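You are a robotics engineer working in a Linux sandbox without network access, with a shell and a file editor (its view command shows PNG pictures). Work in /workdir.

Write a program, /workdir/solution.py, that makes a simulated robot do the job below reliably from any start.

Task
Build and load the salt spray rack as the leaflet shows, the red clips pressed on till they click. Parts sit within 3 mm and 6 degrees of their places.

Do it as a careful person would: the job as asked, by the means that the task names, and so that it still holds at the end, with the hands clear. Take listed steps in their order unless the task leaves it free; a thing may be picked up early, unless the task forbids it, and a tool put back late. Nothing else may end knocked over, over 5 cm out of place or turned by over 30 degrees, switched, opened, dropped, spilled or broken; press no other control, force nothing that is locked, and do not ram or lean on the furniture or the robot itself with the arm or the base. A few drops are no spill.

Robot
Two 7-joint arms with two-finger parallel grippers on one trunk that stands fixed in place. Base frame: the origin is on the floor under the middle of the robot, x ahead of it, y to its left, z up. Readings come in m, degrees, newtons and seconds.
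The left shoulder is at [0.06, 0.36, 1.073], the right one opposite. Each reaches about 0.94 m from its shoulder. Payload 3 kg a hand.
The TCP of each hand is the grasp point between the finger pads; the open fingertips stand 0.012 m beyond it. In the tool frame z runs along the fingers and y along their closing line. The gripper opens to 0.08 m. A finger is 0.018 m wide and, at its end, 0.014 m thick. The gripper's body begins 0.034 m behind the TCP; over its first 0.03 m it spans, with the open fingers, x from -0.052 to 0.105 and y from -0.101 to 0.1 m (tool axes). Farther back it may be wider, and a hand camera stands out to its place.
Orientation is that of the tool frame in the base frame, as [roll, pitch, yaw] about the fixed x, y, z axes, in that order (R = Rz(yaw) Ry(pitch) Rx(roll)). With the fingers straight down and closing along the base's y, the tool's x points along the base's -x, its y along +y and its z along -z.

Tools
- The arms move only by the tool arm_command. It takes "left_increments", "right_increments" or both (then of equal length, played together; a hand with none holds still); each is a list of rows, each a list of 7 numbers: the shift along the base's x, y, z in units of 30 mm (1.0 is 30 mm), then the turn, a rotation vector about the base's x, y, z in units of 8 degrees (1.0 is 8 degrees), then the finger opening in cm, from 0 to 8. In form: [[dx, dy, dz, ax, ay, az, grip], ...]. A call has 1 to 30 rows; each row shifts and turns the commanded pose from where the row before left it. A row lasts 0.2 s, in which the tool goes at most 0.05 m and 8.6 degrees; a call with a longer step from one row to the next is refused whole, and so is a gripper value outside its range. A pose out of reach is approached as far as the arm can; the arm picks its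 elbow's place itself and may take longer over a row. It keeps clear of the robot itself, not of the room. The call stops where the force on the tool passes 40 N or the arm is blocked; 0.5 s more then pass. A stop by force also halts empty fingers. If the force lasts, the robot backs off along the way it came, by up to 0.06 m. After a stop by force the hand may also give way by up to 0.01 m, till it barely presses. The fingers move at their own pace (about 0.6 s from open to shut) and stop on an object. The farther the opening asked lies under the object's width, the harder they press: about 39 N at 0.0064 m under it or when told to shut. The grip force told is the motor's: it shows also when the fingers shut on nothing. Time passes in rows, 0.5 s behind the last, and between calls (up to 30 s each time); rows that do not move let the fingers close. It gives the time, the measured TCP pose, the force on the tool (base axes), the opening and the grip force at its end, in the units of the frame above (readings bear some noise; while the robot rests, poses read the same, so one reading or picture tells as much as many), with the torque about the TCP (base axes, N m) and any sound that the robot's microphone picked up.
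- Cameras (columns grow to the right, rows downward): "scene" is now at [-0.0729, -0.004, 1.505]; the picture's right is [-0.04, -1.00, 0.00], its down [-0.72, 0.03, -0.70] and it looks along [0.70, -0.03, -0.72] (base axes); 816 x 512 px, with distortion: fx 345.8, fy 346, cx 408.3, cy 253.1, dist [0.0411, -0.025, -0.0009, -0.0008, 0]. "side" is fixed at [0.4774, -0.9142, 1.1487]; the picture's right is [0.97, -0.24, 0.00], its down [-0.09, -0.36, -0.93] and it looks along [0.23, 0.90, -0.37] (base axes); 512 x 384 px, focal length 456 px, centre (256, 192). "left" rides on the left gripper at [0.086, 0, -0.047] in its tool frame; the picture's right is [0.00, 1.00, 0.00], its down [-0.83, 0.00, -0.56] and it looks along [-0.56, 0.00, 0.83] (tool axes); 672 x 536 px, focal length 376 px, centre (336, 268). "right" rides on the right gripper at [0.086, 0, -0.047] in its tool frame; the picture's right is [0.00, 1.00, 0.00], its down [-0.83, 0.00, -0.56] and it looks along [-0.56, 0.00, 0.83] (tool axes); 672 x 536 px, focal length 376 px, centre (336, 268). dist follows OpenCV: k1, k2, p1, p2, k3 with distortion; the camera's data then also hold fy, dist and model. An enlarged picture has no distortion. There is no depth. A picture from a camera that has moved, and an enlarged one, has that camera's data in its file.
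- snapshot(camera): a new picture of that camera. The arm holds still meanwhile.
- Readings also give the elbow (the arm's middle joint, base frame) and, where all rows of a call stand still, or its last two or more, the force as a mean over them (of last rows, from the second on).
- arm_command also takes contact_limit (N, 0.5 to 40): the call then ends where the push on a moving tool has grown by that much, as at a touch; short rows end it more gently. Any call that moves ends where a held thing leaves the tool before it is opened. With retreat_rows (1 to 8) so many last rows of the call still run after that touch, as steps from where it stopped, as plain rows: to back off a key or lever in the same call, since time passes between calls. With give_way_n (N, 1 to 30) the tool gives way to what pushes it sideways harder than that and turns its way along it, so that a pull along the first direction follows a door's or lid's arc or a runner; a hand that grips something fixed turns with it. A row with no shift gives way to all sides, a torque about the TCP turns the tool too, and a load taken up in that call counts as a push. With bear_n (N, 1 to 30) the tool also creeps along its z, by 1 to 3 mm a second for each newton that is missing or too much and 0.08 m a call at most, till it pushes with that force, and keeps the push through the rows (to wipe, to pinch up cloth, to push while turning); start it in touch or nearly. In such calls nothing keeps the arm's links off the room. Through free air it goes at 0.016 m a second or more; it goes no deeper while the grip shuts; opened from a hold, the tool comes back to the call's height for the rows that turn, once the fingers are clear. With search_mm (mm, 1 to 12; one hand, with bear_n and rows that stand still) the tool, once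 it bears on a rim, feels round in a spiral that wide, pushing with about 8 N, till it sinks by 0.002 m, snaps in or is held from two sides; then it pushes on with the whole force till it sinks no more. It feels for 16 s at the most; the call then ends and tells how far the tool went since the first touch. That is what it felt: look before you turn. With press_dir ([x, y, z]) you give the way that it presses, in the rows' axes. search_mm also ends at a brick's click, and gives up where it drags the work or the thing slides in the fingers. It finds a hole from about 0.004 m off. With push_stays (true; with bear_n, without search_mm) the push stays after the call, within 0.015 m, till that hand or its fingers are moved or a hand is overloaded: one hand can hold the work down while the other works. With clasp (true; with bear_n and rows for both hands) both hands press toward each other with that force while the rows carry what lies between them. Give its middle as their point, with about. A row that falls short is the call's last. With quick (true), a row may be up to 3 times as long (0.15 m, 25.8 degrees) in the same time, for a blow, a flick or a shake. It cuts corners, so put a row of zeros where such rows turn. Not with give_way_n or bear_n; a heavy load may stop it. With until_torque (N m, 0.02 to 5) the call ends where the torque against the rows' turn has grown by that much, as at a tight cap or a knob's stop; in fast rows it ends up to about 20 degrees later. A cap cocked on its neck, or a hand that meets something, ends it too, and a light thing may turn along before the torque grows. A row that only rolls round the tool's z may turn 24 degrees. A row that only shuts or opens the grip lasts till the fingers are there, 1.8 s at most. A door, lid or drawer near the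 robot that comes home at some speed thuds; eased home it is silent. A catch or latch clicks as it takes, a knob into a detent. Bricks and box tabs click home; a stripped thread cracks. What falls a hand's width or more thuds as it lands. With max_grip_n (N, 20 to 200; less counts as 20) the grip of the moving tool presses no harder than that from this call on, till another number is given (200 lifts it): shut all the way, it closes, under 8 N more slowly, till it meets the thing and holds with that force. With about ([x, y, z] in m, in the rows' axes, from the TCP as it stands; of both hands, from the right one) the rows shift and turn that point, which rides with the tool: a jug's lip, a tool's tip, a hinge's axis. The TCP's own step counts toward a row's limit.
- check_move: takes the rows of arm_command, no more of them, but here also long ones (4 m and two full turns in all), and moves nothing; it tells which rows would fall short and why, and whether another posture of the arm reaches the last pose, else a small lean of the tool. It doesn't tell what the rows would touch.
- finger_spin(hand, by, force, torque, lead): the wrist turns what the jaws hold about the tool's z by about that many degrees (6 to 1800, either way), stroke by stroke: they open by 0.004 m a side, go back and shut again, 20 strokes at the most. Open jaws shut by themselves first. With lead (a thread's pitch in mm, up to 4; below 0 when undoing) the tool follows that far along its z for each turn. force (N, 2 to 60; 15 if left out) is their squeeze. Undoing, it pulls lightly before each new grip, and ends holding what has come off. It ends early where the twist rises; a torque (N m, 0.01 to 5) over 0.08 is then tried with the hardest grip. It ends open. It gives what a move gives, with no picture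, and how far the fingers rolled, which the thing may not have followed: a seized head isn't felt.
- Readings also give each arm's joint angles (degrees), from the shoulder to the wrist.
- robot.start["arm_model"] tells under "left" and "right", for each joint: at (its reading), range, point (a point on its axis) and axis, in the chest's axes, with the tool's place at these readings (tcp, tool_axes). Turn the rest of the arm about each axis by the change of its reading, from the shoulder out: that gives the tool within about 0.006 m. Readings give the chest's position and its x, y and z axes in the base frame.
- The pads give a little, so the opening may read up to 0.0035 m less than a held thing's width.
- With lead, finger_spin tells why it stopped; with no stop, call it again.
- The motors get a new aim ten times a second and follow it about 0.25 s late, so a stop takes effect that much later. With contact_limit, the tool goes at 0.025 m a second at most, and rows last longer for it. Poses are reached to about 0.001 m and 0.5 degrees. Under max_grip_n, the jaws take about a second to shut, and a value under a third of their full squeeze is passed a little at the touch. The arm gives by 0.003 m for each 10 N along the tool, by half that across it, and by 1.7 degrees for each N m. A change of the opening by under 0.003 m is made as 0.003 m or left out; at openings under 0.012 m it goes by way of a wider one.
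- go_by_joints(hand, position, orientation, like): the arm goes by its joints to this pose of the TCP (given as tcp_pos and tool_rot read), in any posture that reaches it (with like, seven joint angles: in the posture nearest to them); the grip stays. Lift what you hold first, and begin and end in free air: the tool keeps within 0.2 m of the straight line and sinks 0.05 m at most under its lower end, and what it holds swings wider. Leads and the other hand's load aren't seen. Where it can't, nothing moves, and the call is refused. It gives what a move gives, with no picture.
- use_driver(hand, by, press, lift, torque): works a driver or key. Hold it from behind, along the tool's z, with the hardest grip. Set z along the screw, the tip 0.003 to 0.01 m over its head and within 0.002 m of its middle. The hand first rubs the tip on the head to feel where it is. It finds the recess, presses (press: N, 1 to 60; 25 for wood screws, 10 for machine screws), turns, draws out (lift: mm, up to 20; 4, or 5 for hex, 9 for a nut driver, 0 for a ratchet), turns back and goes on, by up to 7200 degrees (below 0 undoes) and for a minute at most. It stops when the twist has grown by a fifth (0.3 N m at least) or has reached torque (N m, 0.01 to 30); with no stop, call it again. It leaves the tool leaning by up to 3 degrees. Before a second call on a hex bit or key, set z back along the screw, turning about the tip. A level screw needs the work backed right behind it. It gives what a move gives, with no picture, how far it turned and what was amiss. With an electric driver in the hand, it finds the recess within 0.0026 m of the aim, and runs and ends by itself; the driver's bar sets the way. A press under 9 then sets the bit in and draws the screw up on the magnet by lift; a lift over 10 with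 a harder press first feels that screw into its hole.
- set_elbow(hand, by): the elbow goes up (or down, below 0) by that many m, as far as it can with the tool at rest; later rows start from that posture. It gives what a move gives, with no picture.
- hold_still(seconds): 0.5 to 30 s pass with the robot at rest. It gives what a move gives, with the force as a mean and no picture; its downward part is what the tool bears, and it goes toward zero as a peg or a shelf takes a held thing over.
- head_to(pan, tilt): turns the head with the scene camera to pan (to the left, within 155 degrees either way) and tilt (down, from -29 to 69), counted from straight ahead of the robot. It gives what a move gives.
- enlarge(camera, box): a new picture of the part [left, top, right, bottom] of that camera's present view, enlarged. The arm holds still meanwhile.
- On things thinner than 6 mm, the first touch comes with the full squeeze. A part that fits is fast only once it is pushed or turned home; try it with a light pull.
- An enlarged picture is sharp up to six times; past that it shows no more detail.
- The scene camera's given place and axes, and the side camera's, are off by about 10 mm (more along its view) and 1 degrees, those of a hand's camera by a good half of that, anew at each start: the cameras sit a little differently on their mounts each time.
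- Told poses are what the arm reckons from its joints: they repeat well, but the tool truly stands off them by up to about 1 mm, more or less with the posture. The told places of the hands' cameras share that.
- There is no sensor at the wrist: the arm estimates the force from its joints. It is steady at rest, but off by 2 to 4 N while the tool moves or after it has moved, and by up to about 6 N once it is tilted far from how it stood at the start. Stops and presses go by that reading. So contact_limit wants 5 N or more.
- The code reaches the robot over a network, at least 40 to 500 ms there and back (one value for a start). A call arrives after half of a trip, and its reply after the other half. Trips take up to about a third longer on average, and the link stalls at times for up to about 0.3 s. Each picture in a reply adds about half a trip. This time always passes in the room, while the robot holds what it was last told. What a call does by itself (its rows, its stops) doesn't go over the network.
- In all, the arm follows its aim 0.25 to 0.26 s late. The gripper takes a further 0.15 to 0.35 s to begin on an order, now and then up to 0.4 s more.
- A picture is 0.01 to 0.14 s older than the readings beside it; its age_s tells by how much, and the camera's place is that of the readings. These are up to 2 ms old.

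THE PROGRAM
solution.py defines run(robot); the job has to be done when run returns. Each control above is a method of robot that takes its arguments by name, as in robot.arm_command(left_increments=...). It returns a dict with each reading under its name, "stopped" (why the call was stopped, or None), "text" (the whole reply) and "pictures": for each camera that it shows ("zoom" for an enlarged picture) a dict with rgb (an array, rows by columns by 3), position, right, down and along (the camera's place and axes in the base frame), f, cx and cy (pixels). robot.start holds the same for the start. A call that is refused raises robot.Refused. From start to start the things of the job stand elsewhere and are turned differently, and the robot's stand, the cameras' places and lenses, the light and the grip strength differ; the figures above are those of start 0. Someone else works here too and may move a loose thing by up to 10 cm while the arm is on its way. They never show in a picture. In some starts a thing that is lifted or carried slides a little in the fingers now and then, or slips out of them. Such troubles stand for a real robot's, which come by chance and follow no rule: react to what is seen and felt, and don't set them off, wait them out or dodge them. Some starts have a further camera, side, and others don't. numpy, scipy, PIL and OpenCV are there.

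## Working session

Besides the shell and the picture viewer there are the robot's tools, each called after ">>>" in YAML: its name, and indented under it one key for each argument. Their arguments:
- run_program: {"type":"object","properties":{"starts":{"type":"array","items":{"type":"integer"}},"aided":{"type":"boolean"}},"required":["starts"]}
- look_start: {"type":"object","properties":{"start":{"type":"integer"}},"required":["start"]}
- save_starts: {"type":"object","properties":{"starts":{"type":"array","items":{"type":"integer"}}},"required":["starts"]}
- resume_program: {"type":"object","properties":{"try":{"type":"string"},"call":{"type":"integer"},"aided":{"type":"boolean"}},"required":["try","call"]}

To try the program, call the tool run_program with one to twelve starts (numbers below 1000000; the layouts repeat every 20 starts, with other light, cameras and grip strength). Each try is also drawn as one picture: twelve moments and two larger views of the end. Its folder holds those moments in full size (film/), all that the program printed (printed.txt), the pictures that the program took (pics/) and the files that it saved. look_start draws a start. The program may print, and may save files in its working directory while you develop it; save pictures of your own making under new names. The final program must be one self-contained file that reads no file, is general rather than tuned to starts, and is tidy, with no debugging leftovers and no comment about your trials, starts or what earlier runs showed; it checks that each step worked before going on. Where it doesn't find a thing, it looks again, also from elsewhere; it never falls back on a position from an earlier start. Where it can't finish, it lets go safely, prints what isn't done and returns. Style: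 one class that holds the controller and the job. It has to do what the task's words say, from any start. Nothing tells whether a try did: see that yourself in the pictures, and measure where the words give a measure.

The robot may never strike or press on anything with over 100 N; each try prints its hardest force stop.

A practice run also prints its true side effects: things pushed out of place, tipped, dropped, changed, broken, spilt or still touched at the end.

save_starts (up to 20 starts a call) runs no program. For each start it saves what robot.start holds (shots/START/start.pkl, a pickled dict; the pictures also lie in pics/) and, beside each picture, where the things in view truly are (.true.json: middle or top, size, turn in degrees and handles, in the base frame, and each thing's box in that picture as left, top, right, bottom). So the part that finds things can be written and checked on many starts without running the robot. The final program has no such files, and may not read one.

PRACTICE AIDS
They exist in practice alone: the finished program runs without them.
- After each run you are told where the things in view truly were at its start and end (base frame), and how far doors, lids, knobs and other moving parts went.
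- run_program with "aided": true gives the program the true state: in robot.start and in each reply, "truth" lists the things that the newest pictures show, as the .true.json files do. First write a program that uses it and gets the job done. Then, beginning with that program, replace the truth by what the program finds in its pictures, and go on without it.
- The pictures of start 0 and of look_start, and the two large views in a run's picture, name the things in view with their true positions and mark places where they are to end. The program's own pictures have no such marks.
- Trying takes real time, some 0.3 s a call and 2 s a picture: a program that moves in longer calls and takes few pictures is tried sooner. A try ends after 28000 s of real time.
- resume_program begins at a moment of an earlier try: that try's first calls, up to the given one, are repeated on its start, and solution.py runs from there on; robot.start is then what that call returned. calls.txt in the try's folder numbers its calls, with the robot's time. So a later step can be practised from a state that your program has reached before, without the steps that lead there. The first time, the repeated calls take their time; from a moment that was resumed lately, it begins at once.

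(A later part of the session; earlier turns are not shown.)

View /workdir/start0/pics/000_scene.png

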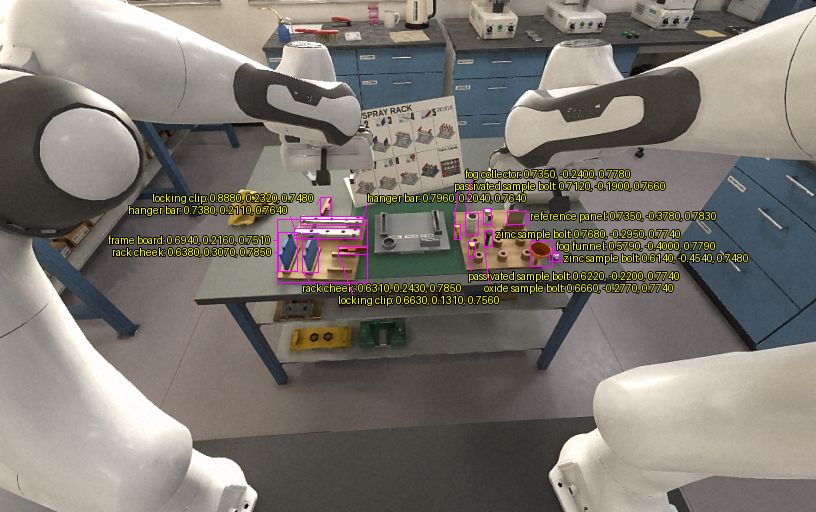

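>>> run_program:
  starts: [2,3,4,5,6,7,8,9,10]

```text
start 2: the program ran to its end; ended at 75 s after 35 calls; force stops 0; side effects: none; picture: runs/008_start2/film.png
truly, at the start (base frame, m): rack cheek middle [0.697, 0.305, 0.785], turned -88.0 degrees; hanger bar middle [0.805, 0.254, 0.764], turned -97.0 degrees; rack cheek middle [0.699, 0.24, 0.785], turned -88.0 degrees; hanger bar middle [0.868, 0.226, 0.764], turned -88.0 degrees; zinc sample bolt middle [0.584, -0.323, 0.766], turned 166.0 degrees; zinc sample bolt middle [0.686, -0.45, 0.766], turned -126.0 degrees; passivated sample bolt middle [0.671, -0.172, 0.748], turned 64.0 degrees; passivated sample bolt middle [0.725, -0.208, 0.774], turned 89.0 degrees; oxide sample bolt middle [0.74, -0.313, 0.774], turned -104.0 degrees; oxide sample bolt middle [0.629, -0.297, 0.774], turned 68.0 degrees; fog collector middle [0.785, -0.24, 0.778], turned -90.0 degrees; fog funnel middle [0.919, -0.331, 0.771], turned -154.0 degrees; reference panel middle [0.785, -0.378, 0.783], turned -90.0 degrees; locking clip middle [0.606, 0.198, 0.748], turned -2.0 degrees; locking clip middle [0.62, 0.071, 0.748], turned -39.0 degrees; frame board middle [0.765, 0.222, 0.751], turned -88.0 degrees
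truly, at the end (base frame, m): rack cheek middle [0.697, 0.305, 0.785], turned -88.0 degrees; hanger bar middle [0.805, 0.254, 0.764], turned -97.0 degrees; rack cheek middle [0.699, 0.24, 0.785], turned -88.0 degrees; hanger bar middle [0.868, 0.226, 0.764], turned -88.0 degrees; zinc sample bolt middle [0.584, -0.323, 0.766], turned 166.0 degrees; zinc sample bolt middle [0.686, -0.45, 0.766], turned -126.0 degrees; passivated sample bolt middle [0.671, -0.172, 0.748], turned 64.0 degrees; passivated sample bolt middle [0.725, -0.208, 0.774], turned 89.0 degrees; oxide sample bolt middle [0.74, -0.313, 0.774], turned -104.0 degrees; oxide sample bolt middle [0.629, -0.297, 0.774], turned 68.0 degrees; fog collector middle [0.785, -0.24, 0.778], turned -90.0 degrees; fog funnel middle [0.919, -0.331, 0.771], turned -154.0 degrees; reference panel middle [0.785, -0.378, 0.783], turned -90.0 degrees; locking clip middle [0.606, 0.198, 0.748], turned -2.0 degrees; locking clip middle [0.62, 0.071, 0.748], turned -39.0 degrees; specimen board middle [0.75, -0.31, 0.756], turned -90.0 degrees
16 [ 0.7897 -0.0493  0.7385] 74.2

start 3: the program ran to its end; ended at 72 s after 35 calls; force stops 0; side effects: none; picture: runs/008_start3/film.png
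truly, at the start (base frame, m): rack cheek middle [0.669, 0.388, 0.785], turned -95.0 degrees; hanger bar middle [0.748, 0.299, 0.763], turned -103.0 degrees; rack cheek middle [0.663, 0.323, 0.785], turned -95.0 degrees; hanger bar middle [0.872, 0.346, 0.752], turned 72.0 degrees; zinc sample bolt middle [0.623, -0.307, 0.774], turned -55.0 degrees; zinc sample bolt middle [0.645, -0.385, 0.766], turned -21.0 degrees; passivated sample bolt middle [0.628, -0.212, 0.774], turned 20.0 degrees; passivated sample bolt middle [0.664, -0.153, 0.774], turned 4.0 degrees; oxide sample bolt middle [0.664, -0.251, 0.774], turned -88.0 degrees; oxide sample bolt middle [0.862, -0.279, 0.748], turned -58.0 degrees; fog collector middle [0.732, -0.178, 0.778], turned -88.0 degrees; fog funnel middle [0.824, -0.226, 0.779], turned 31.0 degrees; reference panel middle [0.737, -0.316, 0.783], turned -88.0 degrees; locking clip middle [0.652, 0.264, 0.763], turned -95.0 degrees; locking clip middle [0.599, 0.18, 0.748], turned 81.0 degrees; specimen board middle [0.699, -0.249, 0.756], turned -88.0 degrees
truly, at the end (base frame, m): rack cheek middle [0.669, 0.388, 0.785], turned -95.0 degrees; hanger bar middle [0.748, 0.299, 0.763], turned -103.0 degrees; rack cheek middle [0.663, 0.323, 0.785], turned -95.0 degrees; hanger bar middle [0.872, 0.346, 0.752], turned 72.0 degrees; zinc sample bolt middle [0.623, -0.307, 0.774], turned -55.0 degrees; zinc sample bolt middle [0.645, -0.385, 0.766], turned -21.0 degrees; passivated sample bolt middle [0.628, -0.212, 0.774], turned 20.0 degrees; passivated sample bolt middle [0.664, -0.153, 0.774], turned 4.0 degrees; oxide sample bolt middle [0.664, -0.251, 0.774], turned -88.0 degrees; oxide sample bolt middle [0.862, -0.279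, 0.748], turned -58.0 degrees; fog collector middle [0.732, -0.178, 0.778], turned -88.0 degrees; fog funnel middle [0.824, -0.226, 0.779], turned 31.0 degrees; reference panel middle [0.737, -0.316, 0.783], turned -88.0 degrees; locking clip middle [0.652, 0.264, 0.763], turned -95.0 degrees; locking clip middle [0.599, 0.18, 0.748], turned 81.0 degrees; specimen board middle [0.699, -0.249, 0.756], turned -88.0 degrees
16 [ 7.395e-01 -1.000e-04  7.387e-01] 71.8

start 4: the program ran to its end; ended at 67 s after 35 calls; force stops 0; side effects: none; picture: runs/008_start4/film.png
truly, at the start (base frame, m): rack cheek middle [0.631, 0.29, 0.785], turned -98.0 degrees; hanger bar middle [0.728, 0.19, 0.764], turned -98.0 degrees; rack cheek middle [0.622, 0.226, 0.785], turned -98.0 degrees; hanger bar middle [0.785, 0.182, 0.764], turned -98.0 degrees; zinc sample bolt middle [0.89, -0.312, 0.766], turned 45.0 degrees; zinc sample bolt middle [0.659, -0.496, 0.766], turned 158.0 degrees; passivated sample bolt middle [0.603, -0.27, 0.774], turned 52.0 degrees; passivated sample bolt middle [0.665, -0.29, 0.774], turned -90.0 degrees; oxide sample bolt middle [0.721, -0.324, 0.774], turned -53.0 degrees; oxide sample bolt middle [0.579, -0.508, 0.766], turned 15.0 degrees; fog collector middle [0.729, -0.256, 0.778], turned 80.0 degrees; fog funnel middle [0.735, -0.558, 0.771], turned -131.0 degrees; reference panel middle [0.735, -0.428, 0.783], turned -90.0 degrees; locking clip middle [0.878, 0.159, 0.748], turned 165.0 degrees; locking clip middle [0.592, 0.01, 0.748], turned 99.0 degrees; specimen board middle [0.7, -0.36, 0.756], turned -90.0 degrees
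truly, at the end (base frame, m): rack cheek middle [0.631, 0.29, 0.785], turned -98.0 degrees; hanger bar middle [0.728, 0.19, 0.764], turned -98.0 degrees; rack cheek middle [0.622, 0.226, 0.785], turned -98.0 degrees; hanger bar middle [0.785, 0.182, 0.764], turned -98.0 degrees; zinc sample bolt middle [0.89, -0.312, 0.766], turned 45.0 degrees; zinc sample bolt middle [0.659, -0.496, 0.766], turned 158.0 degrees; passivated sample bolt middle [0.603, -0.27, 0.774], turned 52.0 degrees; passivated sample bolt middle [0.665, -0.29, 0.774], turned -90.0 degrees; oxide sample bolt middle [0.721, -0.324, 0.774], turned -53.0 degrees; oxide sample bolt middle [0.579, -0.508, 0.766], turned 15.0 degrees; fog collector middle [0.729, -0.256, 0.778], turned 80.0 degrees; fog funnel middle [0.735, -0.558, 0.771], turned -131.0 degrees; reference panel middle [0.735, -0.428, 0.783], turned -90.0 degrees; locking clip middle [0.878, 0.159, 0.748], turned 165.0 degrees; locking clip middle [0.592, 0.01, 0.748], turned 99.0 degrees; specimen board middle [0.7, -0.36, 0.756], turned -90.0 degrees
16 [ 0.7394 -0.0998  0.7394] 66.6

start 5: the program ran to its end; ended at 73 s after 35 calls; force stops 0; side effects: none; picture: runs/008_start5/film.png
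truly, at the start (base frame, m): rack cheek middle [0.623, 0.34, 0.785], turned -88.0 degrees; hanger bar middle [0.736, 0.259, 0.764], turned -88.0 degrees; rack cheek middle [0.625, 0.275, 0.785], turned -88.0 degrees; hanger bar middle [0.825, 0.248, 0.759], turned 74.0 degrees; zinc sample bolt middle [0.859, -0.341, 0.766], turned -55.0 degrees; zinc sample bolt middle [0.69, -0.344, 0.774], turned -173.0 degrees; passivated sample bolt middle [0.586, -0.124, 0.766], turned -176.0 degrees; passivated sample bolt middle [0.665, -0.19, 0.774], turned -90.0 degrees; oxide sample bolt middle [0.709, -0.212, 0.774], turned -29.0 degrees; oxide sample bolt middle [0.894, -0.208, 0.766], turned -98.0 degrees; fog collector middle [0.729, -0.121, 0.77], turned 21.0 degrees; fog funnel middle [0.593, -0.414, 0.771], turned -54.0 degrees; reference panel middle [0.735, -0.328, 0.783], turned -90.0 degrees; locking clip middle [0.689, 0.413, 0.748], turned 108.0 degrees; locking clip middle [0.55, 0.01, 0.748], turned -21.0 degrees; frame board middle [0.691, 0.258, 0.751], turned -88.0 degrees
truly, at the end (base frame, m): rack cheek middle [0.623, 0.34, 0.785], turned -88.0 degrees; hanger bar middle [0.736, 0.259, 0.764], turned -88.0 degrees; rack cheek middle [0.625, 0.275, 0.785], turned -88.0 degrees; hanger bar middle [0.825, 0.248, 0.759], turned 74.0 degrees; zinc sample bolt middle [0.859, -0.341, 0.766], turned -55.0 degrees; zinc sample bolt middle [0.69, -0.344, 0.774], turned -173.0 degrees; passivated sample bolt middle [0.586, -0.124, 0.766], turned -176.0 degrees; passivated sample bolt middle [0.665, -0.19, 0.774], turned -90.0 degrees; oxide sample bolt middle [0.709, -0.212, 0.774], turned -29.0 degrees; oxide sample bolt middle [0.894, -0.208, 0.766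], turned -98.0 degrees; fog collector middle [0.729, -0.121, 0.77], turned 21.0 degrees; fog funnel middle [0.593, -0.414, 0.771], turned -54.0 degrees; reference panel middle [0.735, -0.328, 0.783], turned -90.0 degrees; locking clip middle [0.689, 0.413, 0.748], turned 108.0 degrees; locking clip middle [0.55, 0.01, 0.748], turned -21.0 degrees; specimen board middle [0.7, -0.26, 0.756], turned -90.0 degrees
16 [0.7411 0.0013 0.739 ] 72.6

start 6: the program ran to its end; ended at 81 s after 35 calls; force stops 0; side effects: none; picture: runs/008_start6/film.png
truly, at the start (base frame, m): rack cheek middle [0.695, 0.35, 0.785], turned -90.0 degrees; hanger bar middle [0.805, 0.265, 0.764], turned -90.0 degrees; rack cheek middle [0.695, 0.285, 0.785], turned -90.0 degrees; hanger bar middle [0.905, 0.219, 0.753], turned -53.0 degrees; zinc sample bolt middle [0.679, -0.382, 0.766], turned -117.0 degrees; zinc sample bolt middle [0.69, -0.313, 0.774], turned -29.0 degrees; passivated sample bolt middle [0.64, -0.161, 0.774], turned -132.0 degrees; passivated sample bolt middle [0.788, -0.203, 0.774], turned 10.0 degrees; oxide sample bolt middle [0.707, -0.229, 0.774], turned 41.0 degrees; oxide sample bolt middle [0.628, -0.402, 0.766], turned 164.0 degrees; fog collector middle [0.757, -0.159, 0.778], turned 100.0 degrees; fog funnel middle [0.845, -0.322, 0.779], turned -177.0 degrees; reference panel middle [0.785, -0.328, 0.783], turned -90.0 degrees; locking clip middle [0.741, 0.423, 0.748], turned 68.0 degrees; locking clip middle [0.692, 0.132, 0.75], turned -91.0 degrees; frame board middle [0.76, 0.265, 0.751], turned -90.0 degrees
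truly, at the end (base frame, m): rack cheek middle [0.695, 0.35, 0.785], turned -90.0 degrees; hanger bar middle [0.805, 0.265, 0.764], turned -90.0 degrees; rack cheek middle [0.695, 0.285, 0.785], turned -90.0 degrees; hanger bar middle [0.905, 0.219, 0.753], turned -53.0 degrees; zinc sample bolt middle [0.679, -0.382, 0.766], turned -117.0 degrees; zinc sample bolt middle [0.69, -0.313, 0.774], turned -29.0 degrees; passivated sample bolt middle [0.64, -0.161, 0.774], turned -132.0 degrees; passivated sample bolt middle [0.788, -0.203, 0.774], turned 10.0 degrees; oxide sample bolt middle [0.707, -0.229, 0.774], turned 41.0 degrees; oxide sample bolt middle [0.628, -0.402, 0.766], turned 164.0 degrees; fog collector middle [0.757, -0.159, 0.778], turned 100.0 degrees; fog funnel middle [0.845, -0.322, 0.779], turned -177.0 degrees; reference panel middle [0.785, -0.328, 0.783], turned -90.0 degrees; locking clip middle [0.741, 0.423, 0.748], turned 68.0 degrees; locking clip middle [0.692, 0.132, 0.75], turned -91.0 degrees; specimen board middle [0.75, -0.26, 0.756], turned -90.0 degrees
16 [ 7.905e-01 -7.000e-04  7.387e-01] 80.5

start 7: the program ran to its end; ended at 73 s after 35 calls; force stops 0; side effects: none; picture: runs/008_start7/film.png
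truly, at the start (base frame, m): rack cheek middle [0.645, 0.35, 0.785], turned -90.0 degrees; hanger bar middle [0.755, 0.265, 0.764], turned -90.0 degrees; rack cheek middle [0.645, 0.285, 0.785], turned -90.0 degrees; hanger bar middle [0.864, 0.327, 0.746], turned -89.0 degrees; zinc sample bolt middle [0.777, -0.315, 0.774], turned 167.0 degrees; zinc sample bolt middle [0.681, -0.351, 0.774], turned -161.0 degrees; passivated sample bolt middle [0.562, -0.122, 0.766], turned 140.0 degrees; passivated sample bolt middle [0.665, -0.19, 0.774], turned -90.0 degrees; oxide sample bolt middle [0.729, -0.251, 0.774], turned 160.0 degrees; oxide sample bolt middle [0.698, -0.458, 0.766], turned 111.0 degrees; fog collector middle [0.735, -0.19, 0.778], turned -90.0 degrees; fog funnel middle [0.879, -0.327, 0.771], turned 148.0 degrees; reference panel middle [0.735, -0.328, 0.783], turned -90.0 degrees; locking clip middle [0.656, 0.399, 0.75], turned 90.0 degrees; locking clip middle [0.562, 0.108, 0.748], turned -165.0 degrees; specimen board middle [0.7, -0.26, 0.756], turned -90.0 degrees
truly, at the end (base frame, m): rack cheek middle [0.645, 0.35, 0.785], turned -90.0 degrees; hanger bar middle [0.755, 0.265, 0.764], turned -90.0 degrees; rack cheek middle [0.645, 0.285, 0.785], turned -90.0 degrees; hanger bar middle [0.864, 0.327, 0.746], turned -89.0 degrees; zinc sample bolt middle [0.777, -0.315, 0.774], turned 167.0 degrees; zinc sample bolt middle [0.681, -0.351, 0.774], turned -161.0 degrees; passivated sample bolt middle [0.562, -0.122, 0.766], turned 140.0 degrees; passivated sample bolt middle [0.665, -0.19, 0.774], turned -90.0 degrees; oxide sample bolt middle [0.729, -0.251, 0.774], turned 160.0 degrees; oxide sample bolt middle [0.698, -0.458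, 0.766], turned 111.0 degrees; fog collector middle [0.735, -0.19, 0.778], turned -90.0 degrees; fog funnel middle [0.879, -0.327, 0.771], turned 148.0 degrees; reference panel middle [0.735, -0.328, 0.783], turned -90.0 degrees; locking clip middle [0.656, 0.399, 0.75], turned 90.0 degrees; locking clip middle [0.562, 0.108, 0.748], turned -165.0 degrees; specimen board middle [0.7, -0.26, 0.756], turned -90.0 degrees
16 [ 7.402e-01 -1.000e-04  7.379e-01] 72.2

start 8: the program ran to its end; ended at 77 s after 35 calls; force stops 0; side effects: none; picture: runs/008_start8/film.png
truly, at the start (base frame, m): rack cheek middle [0.608, 0.349, 0.785], turned -83.0 degrees; hanger bar middle [0.729, 0.326, 0.764], turned -86.0 degrees; rack cheek middle [0.617, 0.285, 0.785], turned -83.0 degrees; hanger bar middle [0.879, 0.223, 0.746], turned 91.0 degrees; zinc sample bolt middle [0.551, -0.315, 0.766], turned 163.0 degrees; zinc sample bolt middle [0.636, -0.343, 0.774], turned -53.0 degrees; passivated sample bolt middle [0.55, -0.181, 0.766], turned 3.0 degrees; passivated sample bolt middle [0.656, -0.142, 0.753], turned 173.0 degrees; oxide sample bolt middle [0.681, -0.239, 0.774], turned 5.0 degrees; oxide sample bolt middle [0.79, -0.335, 0.774], turned -116.0 degrees; fog collector middle [0.738, -0.152, 0.778], turned 124.0 degrees; fog funnel middle [0.786, -0.23, 0.779], turned 9.0 degrees; reference panel middle [0.735, -0.328, 0.783], turned -90.0 degrees; locking clip middle [0.529, 0.249, 0.75], turned -160.0 degrees; locking clip middle [0.574, -0.007, 0.748], turned -84.0 degrees; specimen board middle [0.7, -0.26, 0.756], turned -90.0 degrees
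truly, at the end (base frame, m): rack cheek middle [0.608, 0.349, 0.785], turned -83.0 degrees; hanger bar middle [0.729, 0.326, 0.764], turned -86.0 degrees; rack cheek middle [0.617, 0.285, 0.785], turned -83.0 degrees; hanger bar middle [0.879, 0.223, 0.746], turned 91.0 degrees; zinc sample bolt middle [0.551, -0.315, 0.766], turned 163.0 degrees; zinc sample bolt middle [0.636, -0.343, 0.774], turned -53.0 degrees; passivated sample bolt middle [0.55, -0.181, 0.766], turned 3.0 degrees; passivated sample bolt middle [0.656, -0.142, 0.753], turned 173.0 degrees; oxide sample bolt middle [0.681, -0.239, 0.774], turned 5.0 degrees; oxide sample bolt middle [0.79, -0.335, 0.774], turned -116.0 degrees; fog collector middle [0.738, -0.152, 0.778], turned 124.0 degrees; fog funnel middle [0.786, -0.23, 0.779], turned 9.0 degrees; reference panel middle [0.735, -0.328, 0.783], turned -90.0 degrees; locking clip middle [0.529, 0.249, 0.75], turned -160.0 degrees; locking clip middle [0.574, -0.007, 0.748], turned -84.0 degrees; specimen board middle [0.7, -0.26, 0.756], turned -90.0 degrees
16 [0.7421 0.0013 0.7402] 76.2

start 9: the program ran to its end; ended at 68 s after 35 calls; force stops 0; side effects: none; picture: runs/008_start9/film.png
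truly, at the start (base frame, m): rack cheek middle [0.661, 0.305, 0.785], turned -84.0 degrees; hanger bar middle [0.779, 0.232, 0.764], turned -84.0 degrees; rack cheek middle [0.667, 0.24, 0.785], turned -84.0 degrees; hanger bar middle [0.881, 0.242, 0.757], turned 126.0 degrees; zinc sample bolt middle [0.587, -0.292, 0.766], turned -45.0 degrees; zinc sample bolt middle [0.74, -0.369, 0.774], turned 161.0 degrees; passivated sample bolt middle [0.633, -0.178, 0.766], turned 40.0 degrees; passivated sample bolt middle [0.736, -0.254, 0.774], turned -117.0 degrees; oxide sample bolt middle [0.769, -0.304, 0.774], turned 160.0 degrees; oxide sample bolt middle [0.831, -0.37, 0.774], turned -162.0 degrees; fog collector middle [0.785, -0.24, 0.778], turned -90.0 degrees; fog funnel middle [0.946, -0.275, 0.771], turned -79.0 degrees; reference panel middle [0.785, -0.378, 0.783], turned -90.0 degrees; locking clip middle [0.78, 0.366, 0.748], turned 71.0 degrees; locking clip middle [0.631, -0.032, 0.748], turned 160.0 degrees; specimen board middle [0.75, -0.31, 0.756], turned -90.0 degrees
truly, at the end (base frame, m): rack cheek middle [0.661, 0.305, 0.785], turned -84.0 degrees; hanger bar middle [0.779, 0.232, 0.764], turned -84.0 degrees; rack cheek middle [0.667, 0.24, 0.785], turned -84.0 degrees; hanger bar middle [0.881, 0.242, 0.757], turned 126.0 degrees; zinc sample bolt middle [0.587, -0.292, 0.766], turned -45.0 degrees; zinc sample bolt middle [0.74, -0.369, 0.774], turned 161.0 degrees; passivated sample bolt middle [0.633, -0.178, 0.766], turned 40.0 degrees; passivated sample bolt middle [0.736, -0.254, 0.774], turned -117.0 degrees; oxide sample bolt middle [0.769, -0.304, 0.774], turned 160.0 degrees; oxide sample bolt middle [0.831, -0.37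, 0.774], turned -162.0 degrees; fog collector middle [0.785, -0.24, 0.778], turned -90.0 degrees; fog funnel middle [0.946, -0.275, 0.771], turned -79.0 degrees; reference panel middle [0.785, -0.378, 0.783], turned -90.0 degrees; locking clip middle [0.78, 0.366, 0.748], turned 71.0 degrees; locking clip middle [0.631, -0.032, 0.748], turned 160.0 degrees; specimen board middle [0.75, -0.31, 0.756], turned -90.0 degrees
16 [ 0.7899 -0.0496  0.738 ] 68.2

start 10: the program ran to its end; ended at 69 s after 35 calls; force stops 0; side effects: none; picture: runs/008_start10/film.png
truly, at the start (base frame, m): rack cheek middle [0.643, 0.443, 0.785], turned -95.0 degrees; hanger bar middle [0.745, 0.347, 0.764], turned -95.0 degrees; rack cheek middle [0.637, 0.378, 0.785], turned -95.0 degrees; hanger bar middle [0.893, 0.356, 0.751], turned -10.0 degrees; zinc sample bolt middle [0.553, -0.061, 0.766], turned -136.0 degrees; zinc sample bolt middle [0.653, -0.339, 0.766], turned -35.0 degrees; passivated sample bolt middle [0.602, -0.168, 0.774], turned 159.0 degrees; passivated sample bolt middle [0.667, -0.107, 0.774], turned 55.0 degrees; oxide sample bolt middle [0.661, -0.173, 0.774], turned -179.0 degrees; oxide sample bolt middle [0.601, -0.242, 0.774], turned -44.0 degrees; fog collector middle [0.735, -0.14, 0.778], turned -90.0 degrees; fog funnel middle [0.87, -0.16, 0.771], turned -52.0 degrees; reference panel middle [0.735, -0.278, 0.783], turned -90.0 degrees; locking clip middle [0.627, 0.319, 0.763], turned -95.0 degrees; locking clip middle [0.568, -0.004, 0.748], turned 84.0 degrees; specimen board middle [0.7, -0.21, 0.756], turned -90.0 degrees
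truly, at the end (base frame, m): rack cheek middle [0.643, 0.443, 0.785], turned -95.0 degrees; hanger bar middle [0.745, 0.347, 0.764], turned -95.0 degrees; rack cheek middle [0.637, 0.378, 0.785], turned -95.0 degrees; hanger bar middle [0.893, 0.356, 0.751], turned -10.0 degrees; zinc sample bolt middle [0.553, -0.061, 0.766], turned -136.0 degrees; zinc sample bolt middle [0.653, -0.339, 0.766], turned -35.0 degrees; passivated sample bolt middle [0.602, -0.168, 0.774], turned 159.0 degrees; passivated sample bolt middle [0.667, -0.107, 0.774], turned 55.0 degrees; oxide sample bolt middle [0.661, -0.173, 0.774], turned -179.0 degrees; oxide sample bolt middle [0.601, -0.242, 0.774], turned -44.0 degrees; fog collector middle [0.735, -0.14, 0.778], turned -90.0 degrees; fog funnel middle [0.87, -0.16, 0.771], turned -52.0 degrees; reference panel middle [0.735, -0.278, 0.783], turned -90.0 degrees; locking clip middle [0.627, 0.319, 0.763], turned -95.0 degrees; locking clip middle [0.568, -0.004, 0.748], turned 84.0 degrees; specimen board middle [0.7, -0.21, 0.756], turned -90.0 degrees
16 [0.7399 0.0502 0.7392] 68.5
```

>>> run_program:
  starts: [11,12,13,14,15,16,17,18,19]

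```text
start 11: the program ran to its end; ended at 66 s after 35 calls; force stops 0; side effects: none; picture: runs/009_start11/film.png
truly, at the start (base frame, m): rack cheek middle [0.696, 0.449, 0.785], turned -88.0 degrees; hanger bar middle [0.807, 0.405, 0.764], turned 81.0 degrees; rack cheek middle [0.699, 0.384, 0.785], turned -88.0 degrees; hanger bar middle [0.908, 0.423, 0.752], turned 109.0 degrees; zinc sample bolt middle [0.686, -0.3, 0.748], turned -65.0 degrees; zinc sample bolt middle [0.749, -0.301, 0.766], turned 95.0 degrees; passivated sample bolt middle [0.645, -0.018, 0.766], turned 18.0 degrees; passivated sample bolt middle [0.74, -0.043, 0.753], turned -162.0 degrees; oxide sample bolt middle [0.716, -0.134, 0.774], turned -1.0 degrees; oxide sample bolt middle [0.685, -0.181, 0.774], turned -125.0 degrees; fog collector middle [0.785, -0.09, 0.778], turned -90.0 degrees; fog funnel middle [0.868, -0.255, 0.779], turned 1.0 degrees; reference panel middle [0.785, -0.228, 0.783], turned -90.0 degrees; locking clip middle [0.696, 0.324, 0.763], turned -88.0 degrees; locking clip middle [0.624, 0.235, 0.75], turned -106.0 degrees; specimen board middle [0.75, -0.16, 0.756], turned -90.0 degrees
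truly, at the end (base frame, m): rack cheek middle [0.696, 0.449, 0.785], turned -88.0 degrees; hanger bar middle [0.807, 0.405, 0.764], turned 81.0 degrees; rack cheek middle [0.699, 0.384, 0.785], turned -88.0 degrees; hanger bar middle [0.908, 0.423, 0.752], turned 109.0 degrees; zinc sample bolt middle [0.686, -0.3, 0.748], turned -65.0 degrees; zinc sample bolt middle [0.749, -0.301, 0.766], turned 95.0 degrees; passivated sample bolt middle [0.645, -0.018, 0.766], turned 18.0 degrees; passivated sample bolt middle [0.74, -0.043, 0.753], turned -162.0 degrees; oxide sample bolt middle [0.716, -0.134, 0.774], turned -1.0 degrees; oxide sample bolt middle [0.685, -0.181, 0.774], turned -125.0 degrees; fog collector middle [0.785, -0.09, 0.778], turned -90.0 degrees; fog funnel middle [0.868, -0.255, 0.779], turned 1.0 degrees; reference panel middle [0.785, -0.228, 0.783], turned -90.0 degrees; locking clip middle [0.696, 0.324, 0.763], turned -88.0 degrees; locking clip middle [0.624, 0.235, 0.75], turned -106.0 degrees; specimen board middle [0.75, -0.16, 0.756], turned -90.0 degrees
16 [0.7907 0.1017 0.7375] 65.8

start 12: the program ran to its end; ended at 83 s after 35 calls; force stops 0; side effects: none; picture: runs/009_start12/film.png
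truly, at the start (base frame, m): rack cheek middle [0.617, 0.343, 0.785], turned -85.0 degrees; hanger bar middle [0.734, 0.269, 0.764], turned -85.0 degrees; rack cheek middle [0.623, 0.279, 0.785], turned -85.0 degrees; hanger bar middle [0.884, 0.221, 0.746], turned 93.0 degrees; zinc sample bolt middle [0.535, -0.239, 0.746], turned -93.0 degrees; zinc sample bolt middle [0.725, -0.405, 0.766], turned -54.0 degrees; passivated sample bolt middle [0.564, -0.138, 0.766], turned -20.0 degrees; passivated sample bolt middle [0.665, -0.19, 0.774], turned -90.0 degrees; oxide sample bolt middle [0.732, -0.261, 0.774], turned 99.0 degrees; oxide sample bolt middle [0.628, -0.234, 0.774], turned 136.0 degrees; fog collector middle [0.714, -0.169, 0.778], turned 61.0 degrees; fog funnel middle [0.887, -0.217, 0.771], turned 42.0 degrees; reference panel middle [0.735, -0.328, 0.783], turned -90.0 degrees; locking clip middle [0.82, 0.279, 0.756], turned 8.0 degrees; locking clip middle [0.586, -0.062, 0.748], turned 17.0 degrees; specimen board middle [0.7, -0.26, 0.756], turned -90.0 degrees
truly, at the end (base frame, m): rack cheek middle [0.617, 0.343, 0.785], turned -85.0 degrees; hanger bar middle [0.734, 0.269, 0.764], turned -85.0 degrees; rack cheek middle [0.623, 0.279, 0.785], turned -85.0 degrees; hanger bar middle [0.884, 0.221, 0.746], turned 93.0 degrees; zinc sample bolt middle [0.535, -0.239, 0.746], turned -93.0 degrees; zinc sample bolt middle [0.725, -0.405, 0.766], turned -54.0 degrees; passivated sample bolt middle [0.564, -0.138, 0.766], turned -20.0 degrees; passivated sample bolt middle [0.665, -0.19, 0.774], turned -90.0 degrees; oxide sample bolt middle [0.732, -0.261, 0.774], turned 99.0 degrees; oxide sample bolt middle [0.628, -0.234, 0.774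], turned 136.0 degrees; fog collector middle [0.714, -0.169, 0.778], turned 61.0 degrees; fog funnel middle [0.887, -0.217, 0.771], turned 42.0 degrees; reference panel middle [0.735, -0.328, 0.783], turned -90.0 degrees; locking clip middle [0.82, 0.279, 0.756], turned 8.0 degrees; locking clip middle [0.586, -0.062, 0.748], turned 17.0 degrees; specimen board middle [0.7, -0.26, 0.756], turned -90.0 degrees
16 [0.7399 0.0018 0.7366] 82.4

start 13: the program ran to its end; ended at 66 s after 35 calls; force stops 0; side effects: none; picture: runs/009_start13/film.png
truly, at the start (base frame, m): rack cheek middle [0.627, 0.286, 0.785], turned -90.0 degrees; hanger bar middle [0.737, 0.201, 0.764], turned -90.0 degrees; rack cheek middle [0.627, 0.221, 0.785], turned -90.0 degrees; hanger bar middle [0.902, 0.166, 0.746], turned 96.0 degrees; zinc sample bolt middle [0.573, -0.36, 0.774], turned -17.0 degrees; zinc sample bolt middle [0.741, -0.435, 0.766], turned 126.0 degrees; passivated sample bolt middle [0.592, -0.203, 0.774], turned 129.0 degrees; passivated sample bolt middle [0.665, -0.24, 0.774], turned -90.0 degrees; oxide sample bolt middle [0.665, -0.31, 0.774], turned -90.0 degrees; oxide sample bolt middle [0.785, -0.458, 0.748], turned -3.0 degrees; fog collector middle [0.712, -0.242, 0.778], turned -145.0 degrees; fog funnel middle [0.624, -0.471, 0.771], turned -130.0 degrees; reference panel middle [0.735, -0.378, 0.783], turned -90.0 degrees; locking clip middle [0.803, 0.207, 0.756], turned 131.0 degrees; locking clip middle [0.58, 0.027, 0.748], turned -26.0 degrees; frame board middle [0.692, 0.201, 0.751], turned -90.0 degrees
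truly, at the end (base frame, m): rack cheek middle [0.627, 0.286, 0.785], turned -90.0 degrees; hanger bar middle [0.737, 0.201, 0.764], turned -90.0 degrees; rack cheek middle [0.627, 0.221, 0.785], turned -90.0 degrees; hanger bar middle [0.902, 0.166, 0.746], turned 96.0 degrees; zinc sample bolt middle [0.573, -0.36, 0.774], turned -17.0 degrees; zinc sample bolt middle [0.741, -0.435, 0.766], turned 126.0 degrees; passivated sample bolt middle [0.592, -0.203, 0.774], turned 129.0 degrees; passivated sample bolt middle [0.665, -0.24, 0.774], turned -90.0 degrees; oxide sample bolt middle [0.665, -0.31, 0.774], turned -90.0 degrees; oxide sample bolt middle [0.785, -0.458, 0.748], turned -3.0 degrees; fog collector middle [0.712, -0.242, 0.778], turned -145.0 degrees; fog funnel middle [0.624, -0.471, 0.771], turned -130.0 degrees; reference panel middle [0.735, -0.378, 0.783], turned -90.0 degrees; locking clip middle [0.803, 0.207, 0.756], turned 131.0 degrees; locking clip middle [0.58, 0.027, 0.748], turned -26.0 degrees; specimen board middle [0.7, -0.31, 0.756], turned -90.0 degrees
16 [ 0.7398 -0.0487  0.741 ] 65.9

start 14: the program ran to its end; ended at 72 s after 35 calls; force stops 0; side effects: none; picture: runs/009_start14/film.png
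truly, at the start (base frame, m): rack cheek middle [0.677, 0.426, 0.785], turned -85.0 degrees; hanger bar middle [0.794, 0.351, 0.764], turned -85.0 degrees; rack cheek middle [0.683, 0.362, 0.785], turned -85.0 degrees; hanger bar middle [0.935, 0.327, 0.746], turned 75.0 degrees; zinc sample bolt middle [0.815, -0.273, 0.774], turned 66.0 degrees; zinc sample bolt middle [0.685, -0.311, 0.774], turned -16.0 degrees; passivated sample bolt middle [0.672, -0.149, 0.774], turned -8.0 degrees; passivated sample bolt middle [0.715, -0.14, 0.774], turned -90.0 degrees; oxide sample bolt middle [0.732, -0.244, 0.774], turned 93.0 degrees; oxide sample bolt middle [0.593, -0.081, 0.766], turned -93.0 degrees; fog collector middle [0.761, -0.114, 0.778], turned 2.0 degrees; fog funnel middle [0.893, -0.252, 0.757], turned 176.0 degrees; reference panel middle [0.785, -0.278, 0.783], turned -90.0 degrees; locking clip middle [0.608, 0.275, 0.752], turned -175.0 degrees; locking clip middle [0.635, 0.177, 0.748], turned 91.0 degrees; specimen board middle [0.75, -0.21, 0.756], turned -90.0 degrees
truly, at the end (base frame, m): rack cheek middle [0.677, 0.426, 0.785], turned -85.0 degrees; hanger bar middle [0.794, 0.351, 0.764], turned -85.0 degrees; rack cheek middle [0.683, 0.362, 0.785], turned -85.0 degrees; hanger bar middle [0.935, 0.327, 0.746], turned 75.0 degrees; zinc sample bolt middle [0.815, -0.273, 0.774], turned 66.0 degrees; zinc sample bolt middle [0.685, -0.311, 0.774], turned -16.0 degrees; passivated sample bolt middle [0.672, -0.149, 0.774], turned -8.0 degrees; passivated sample bolt middle [0.715, -0.14, 0.774], turned -90.0 degrees; oxide sample bolt middle [0.732, -0.244, 0.774], turned 93.0 degrees; oxide sample bolt middle [0.593, -0.081, 0.766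], turned -93.0 degrees; fog collector middle [0.761, -0.114, 0.778], turned 2.0 degrees; fog funnel middle [0.893, -0.252, 0.757], turned 176.0 degrees; reference panel middle [0.785, -0.278, 0.783], turned -90.0 degrees; locking clip middle [0.608, 0.275, 0.752], turned -175.0 degrees; locking clip middle [0.635, 0.177, 0.748], turned 91.0 degrees; specimen board middle [0.75, -0.21, 0.756], turned -90.0 degrees
16 [0.79   0.0505 0.7388] 71.4

start 15: the program ran to its end; ended at 66 s after 35 calls; force stops 0; side effects: none; picture: runs/009_start15/film.png
truly, at the start (base frame, m): rack cheek middle [0.641, 0.344, 0.785], turned -88.0 degrees; hanger bar middle [0.723, 0.31, 0.761], turned -84.0 degrees; rack cheek middle [0.643, 0.279, 0.785], turned -88.0 degrees; hanger bar middle [0.812, 0.264, 0.764], turned -88.0 degrees; zinc sample bolt middle [0.538, 0.003, 0.766], turned 85.0 degrees; zinc sample bolt middle [0.664, -0.403, 0.766], turned 37.0 degrees; passivated sample bolt middle [0.546, -0.144, 0.766], turned 119.0 degrees; passivated sample bolt middle [0.694, -0.142, 0.766], turned -15.0 degrees; oxide sample bolt middle [0.689, -0.249, 0.774], turned -105.0 degrees; oxide sample bolt middle [0.768, -0.411, 0.766], turned -106.0 degrees; fog collector middle [0.735, -0.19, 0.778], turned -90.0 degrees; fog funnel middle [0.56, -0.258, 0.771], turned 63.0 degrees; reference panel middle [0.735, -0.328, 0.783], turned -90.0 degrees; locking clip middle [0.64, 0.218, 0.763], turned -88.0 degrees; locking clip middle [0.565, 0.195, 0.748], turned -163.0 degrees; frame board middle [0.709, 0.261, 0.751], turned -88.0 degrees
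truly, at the end (base frame, m): rack cheek middle [0.641, 0.344, 0.785], turned -88.0 degrees; hanger bar middle [0.723, 0.31, 0.761], turned -84.0 degrees; rack cheek middle [0.643, 0.279, 0.785], turned -88.0 degrees; hanger bar middle [0.812, 0.264, 0.764], turned -88.0 degrees; zinc sample bolt middle [0.538, 0.003, 0.766], turned 85.0 degrees; zinc sample bolt middle [0.664, -0.403, 0.766], turned 37.0 degrees; passivated sample bolt middle [0.546, -0.144, 0.766], turned 119.0 degrees; passivated sample bolt middle [0.694, -0.142, 0.766], turned -15.0 degrees; oxide sample bolt middle [0.689, -0.249, 0.774], turned -105.0 degrees; oxide sample bolt middle [0.768, -0.411, 0.766], turned -106.0 degrees; fog collector middle [0.735, -0.19, 0.778], turned -90.0 degrees; fog funnel middle [0.56, -0.258, 0.771], turned 63.0 degrees; reference panel middle [0.735, -0.328, 0.783], turned -90.0 degrees; locking clip middle [0.64, 0.218, 0.763], turned -88.0 degrees; locking clip middle [0.565, 0.195, 0.748], turned -163.0 degrees; specimen board middle [0.7, -0.26, 0.756], turned -90.0 degrees
16 [ 7.414e-01 -5.000e-04  7.400e-01] 65.6

start 16: the program ran to its end; ended at 63 s after 35 calls; force stops 0; side effects: none; picture: runs/009_start16/film.png
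truly, at the start (base frame, m): rack cheek middle [0.687, 0.332, 0.785], turned -82.0 degrees; hanger bar middle [0.807, 0.262, 0.764], turned -82.0 degrees; rack cheek middle [0.696, 0.267, 0.785], turned -82.0 degrees; hanger bar middle [0.904, 0.25, 0.751], turned -82.0 degrees; zinc sample bolt middle [0.619, -0.47, 0.766], turned -172.0 degrees; zinc sample bolt middle [0.751, -0.448, 0.766], turned -45.0 degrees; passivated sample bolt middle [0.655, -0.24, 0.774], turned -90.0 degrees; passivated sample bolt middle [0.715, -0.24, 0.774], turned -90.0 degrees; oxide sample bolt middle [0.797, -0.307, 0.774], turned -101.0 degrees; oxide sample bolt middle [0.677, -0.472, 0.766], turned 180.0 degrees; fog collector middle [0.752, -0.174, 0.767], turned -163.0 degrees; fog funnel middle [0.896, -0.299, 0.771], turned 50.0 degrees; reference panel middle [0.785, -0.378, 0.783], turned -90.0 degrees; locking clip middle [0.612, 0.253, 0.748], turned 1.0 degrees; locking clip middle [0.636, -0.142, 0.748], turned -12.0 degrees; frame board middle [0.763, 0.256, 0.751], turned -82.0 degrees
truly, at the end (base frame, m): rack cheek middle [0.687, 0.332, 0.785], turned -82.0 degrees; hanger bar middle [0.807, 0.262, 0.764], turned -82.0 degrees; rack cheek middle [0.696, 0.267, 0.785], turned -82.0 degrees; hanger bar middle [0.904, 0.25, 0.751], turned -82.0 degrees; zinc sample bolt middle [0.619, -0.47, 0.766], turned -172.0 degrees; zinc sample bolt middle [0.751, -0.448, 0.766], turned -45.0 degrees; passivated sample bolt middle [0.655, -0.24, 0.774], turned -90.0 degrees; passivated sample bolt middle [0.715, -0.24, 0.774], turned -90.0 degrees; oxide sample bolt middle [0.797, -0.307, 0.774], turned -101.0 degrees; oxide sample bolt middle [0.677, -0.472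, 0.766], turned 180.0 degrees; fog collector middle [0.752, -0.174, 0.767], turned -163.0 degrees; fog funnel middle [0.896, -0.299, 0.771], turned 50.0 degrees; reference panel middle [0.785, -0.378, 0.783], turned -90.0 degrees; locking clip middle [0.612, 0.253, 0.748], turned 1.0 degrees; locking clip middle [0.636, -0.142, 0.748], turned -12.0 degrees; specimen board middle [0.75, -0.31, 0.756], turned -90.0 degrees
16 [ 0.7915 -0.0498  0.7387] 62.6

start 17: the program ran to its end; ended at 82 s after 35 calls; force stops 0; side effects: none; picture: runs/009_start17/film.png
truly, at the start (base frame, m): rack cheek middle [0.678, 0.464, 0.785], turned -89.0 degrees; hanger bar middle [0.79, 0.381, 0.764], turned -89.0 degrees; rack cheek middle [0.68, 0.399, 0.785], turned -89.0 degrees; hanger bar middle [0.848, 0.382, 0.764], turned -89.0 degrees; zinc sample bolt middle [0.603, -0.185, 0.766], turned 175.0 degrees; zinc sample bolt middle [0.694, -0.226, 0.774], turned 28.0 degrees; passivated sample bolt middle [0.609, -0.069, 0.766], turned -144.0 degrees; passivated sample bolt middle [0.715, -0.09, 0.774], turned -90.0 degrees; oxide sample bolt middle [0.801, -0.134, 0.774], turned -176.0 degrees; oxide sample bolt middle [0.92, -0.244, 0.766], turned 52.0 degrees; fog collector middle [0.785, -0.09, 0.778], turned -90.0 degrees; fog funnel middle [0.859, -0.123, 0.779], turned -96.0 degrees; reference panel middle [0.785, -0.228, 0.783], turned -90.0 degrees; locking clip middle [0.676, 0.338, 0.763], turned -89.0 degrees; locking clip middle [0.629, 0.214, 0.748], turned -45.0 degrees; frame board middle [0.745, 0.38, 0.751], turned -89.0 degrees
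truly, at the end (base frame, m): rack cheek middle [0.678, 0.464, 0.785], turned -89.0 degrees; hanger bar middle [0.79, 0.381, 0.764], turned -89.0 degrees; rack cheek middle [0.68, 0.399, 0.785], turned -89.0 degrees; hanger bar middle [0.848, 0.382, 0.764], turned -89.0 degrees; zinc sample bolt middle [0.603, -0.185, 0.766], turned 175.0 degrees; zinc sample bolt middle [0.694, -0.226, 0.774], turned 28.0 degrees; passivated sample bolt middle [0.609, -0.069, 0.766], turned -144.0 degrees; passivated sample bolt middle [0.715, -0.09, 0.774], turned -90.0 degrees; oxide sample bolt middle [0.801, -0.134, 0.774], turned -176.0 degrees; oxide sample bolt middle [0.92, -0.244, 0.766], turned 52.0 degrees; fog collector middle [0.785, -0.09, 0.778], turned -90.0 degrees; fog funnel middle [0.859, -0.123, 0.779], turned -96.0 degrees; reference panel middle [0.785, -0.228, 0.783], turned -90.0 degrees; locking clip middle [0.676, 0.338, 0.763], turned -89.0 degrees; locking clip middle [0.629, 0.214, 0.748], turned -45.0 degrees; specimen board middle [0.75, -0.16, 0.756], turned -90.0 degrees
16 [0.789  0.1001 0.7385] 81.0

start 18: the program ran to its end; ended at 75 s after 35 calls; force stops 0; side effects: none; picture: runs/009_start18/film.png
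truly, at the start (base frame, m): rack cheek middle [0.695, 0.25, 0.785], turned -90.0 degrees; hanger bar middle [0.787, 0.147, 0.764], turned 101.0 degrees; rack cheek middle [0.695, 0.185, 0.785], turned -90.0 degrees; hanger bar middle [0.898, 0.139, 0.751], turned 90.0 degrees; zinc sample bolt middle [0.852, -0.505, 0.766], turned -22.0 degrees; zinc sample bolt middle [0.688, -0.491, 0.766], turned -2.0 degrees; passivated sample bolt middle [0.631, -0.268, 0.774], turned 37.0 degrees; passivated sample bolt middle [0.767, -0.232, 0.759], turned -180.0 degrees; oxide sample bolt middle [0.725, -0.322, 0.774], turned -29.0 degrees; oxide sample bolt middle [0.851, -0.418, 0.774], turned 46.0 degrees; fog collector middle [0.785, -0.29, 0.778], turned -90.0 degrees; fog funnel middle [0.937, -0.308, 0.771], turned 27.0 degrees; reference panel middle [0.785, -0.428, 0.783], turned -90.0 degrees; locking clip middle [0.789, 0.315, 0.748], turned -127.0 degrees; locking clip middle [0.621, 0.065, 0.754], turned 180.0 degrees; specimen board middle [0.75, -0.36, 0.756], turned -90.0 degrees
truly, at the end (base frame, m): rack cheek middle [0.695, 0.25, 0.785], turned -90.0 degrees; hanger bar middle [0.787, 0.147, 0.764], turned 101.0 degrees; rack cheek middle [0.695, 0.185, 0.785], turned -90.0 degrees; hanger bar middle [0.898, 0.139, 0.751], turned 90.0 degrees; zinc sample bolt middle [0.852, -0.505, 0.766], turned -22.0 degrees; zinc sample bolt middle [0.688, -0.491, 0.766], turned -2.0 degrees; passivated sample bolt middle [0.631, -0.268, 0.774], turned 37.0 degrees; passivated sample bolt middle [0.767, -0.232, 0.759], turned -180.0 degrees; oxide sample bolt middle [0.725, -0.322, 0.774], turned -29.0 degrees; oxide sample bolt middle [0.851, -0.418,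 0.774], turned 46.0 degrees; fog collector middle [0.785, -0.29, 0.778], turned -90.0 degrees; fog funnel middle [0.937, -0.308, 0.771], turned 27.0 degrees; reference panel middle [0.785, -0.428, 0.783], turned -90.0 degrees; locking clip middle [0.789, 0.315, 0.748], turned -127.0 degrees; locking clip middle [0.621, 0.065, 0.754], turned 180.0 degrees; specimen board middle [0.75, -0.36, 0.756], turned -90.0 degrees
16 [ 0.7896 -0.1     0.738 ] 74.3

start 19: the program ran to its end; ended at 75 s after 35 calls; force stops 0; side effects: none; picture: runs/009_start19/film.png
truly, at the start (base frame, m): rack cheek middle [0.619, 0.404, 0.785], turned -87.0 degrees; hanger bar middle [0.734, 0.326, 0.764], turned -87.0 degrees; rack cheek middle [0.623, 0.339, 0.785], turned -87.0 degrees; hanger bar middle [0.825, 0.349, 0.751], turned -87.0 degrees; zinc sample bolt middle [0.87, -0.182, 0.766], turned 1.0 degrees; zinc sample bolt middle [0.676, -0.353, 0.766], turned 56.0 degrees; passivated sample bolt middle [0.626, -0.12, 0.774], turned -28.0 degrees; passivated sample bolt middle [0.669, -0.118, 0.774], turned 14.0 degrees; oxide sample bolt middle [0.704, -0.263, 0.774], turned -26.0 degrees; oxide sample bolt middle [0.538, 0.018, 0.766], turned 143.0 degrees; fog collector middle [0.735, -0.14, 0.778], turned -90.0 degrees; fog funnel middle [0.796, -0.264, 0.779], turned 141.0 degrees; reference panel middle [0.735, -0.278, 0.783], turned -90.0 degrees; locking clip middle [0.691, 0.49, 0.748], turned -121.0 degrees; locking clip middle [0.578, 0.097, 0.748], turned -110.0 degrees; specimen board middle [0.7, -0.21, 0.756], turned -90.0 degrees
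truly, at the end (base frame, m): rack cheek middle [0.619, 0.404, 0.785], turned -87.0 degrees; hanger bar middle [0.734, 0.326, 0.764], turned -87.0 degrees; rack cheek middle [0.623, 0.339, 0.785], turned -87.0 degrees; hanger bar middle [0.825, 0.349, 0.751], turned -87.0 degrees; zinc sample bolt middle [0.87, -0.182, 0.766], turned 1.0 degrees; zinc sample bolt middle [0.676, -0.353, 0.766], turned 56.0 degrees; passivated sample bolt middle [0.626, -0.12, 0.774], turned -28.0 degrees; passivated sample bolt middle [0.669, -0.118, 0.774], turned 14.0 degrees; oxide sample bolt middle [0.704, -0.263, 0.774], turned -26.0 degrees; oxide sample bolt middle [0.538, 0.018, 0.766], turned 143.0 degrees; fog collector middle [0.735, -0.14, 0.778], turned -90.0 degrees; fog funnel middle [0.796, -0.264, 0.779], turned 141.0 degrees; reference panel middle [0.735, -0.278, 0.783], turned -90.0 degrees; locking clip middle [0.691, 0.49, 0.748], turned -121.0 degrees; locking clip middle [0.578, 0.097, 0.748], turned -110.0 degrees; specimen board middle [0.7, -0.21, 0.756], turned -90.0 degrees
16 [0.7397 0.0486 0.7387] 74.1
```

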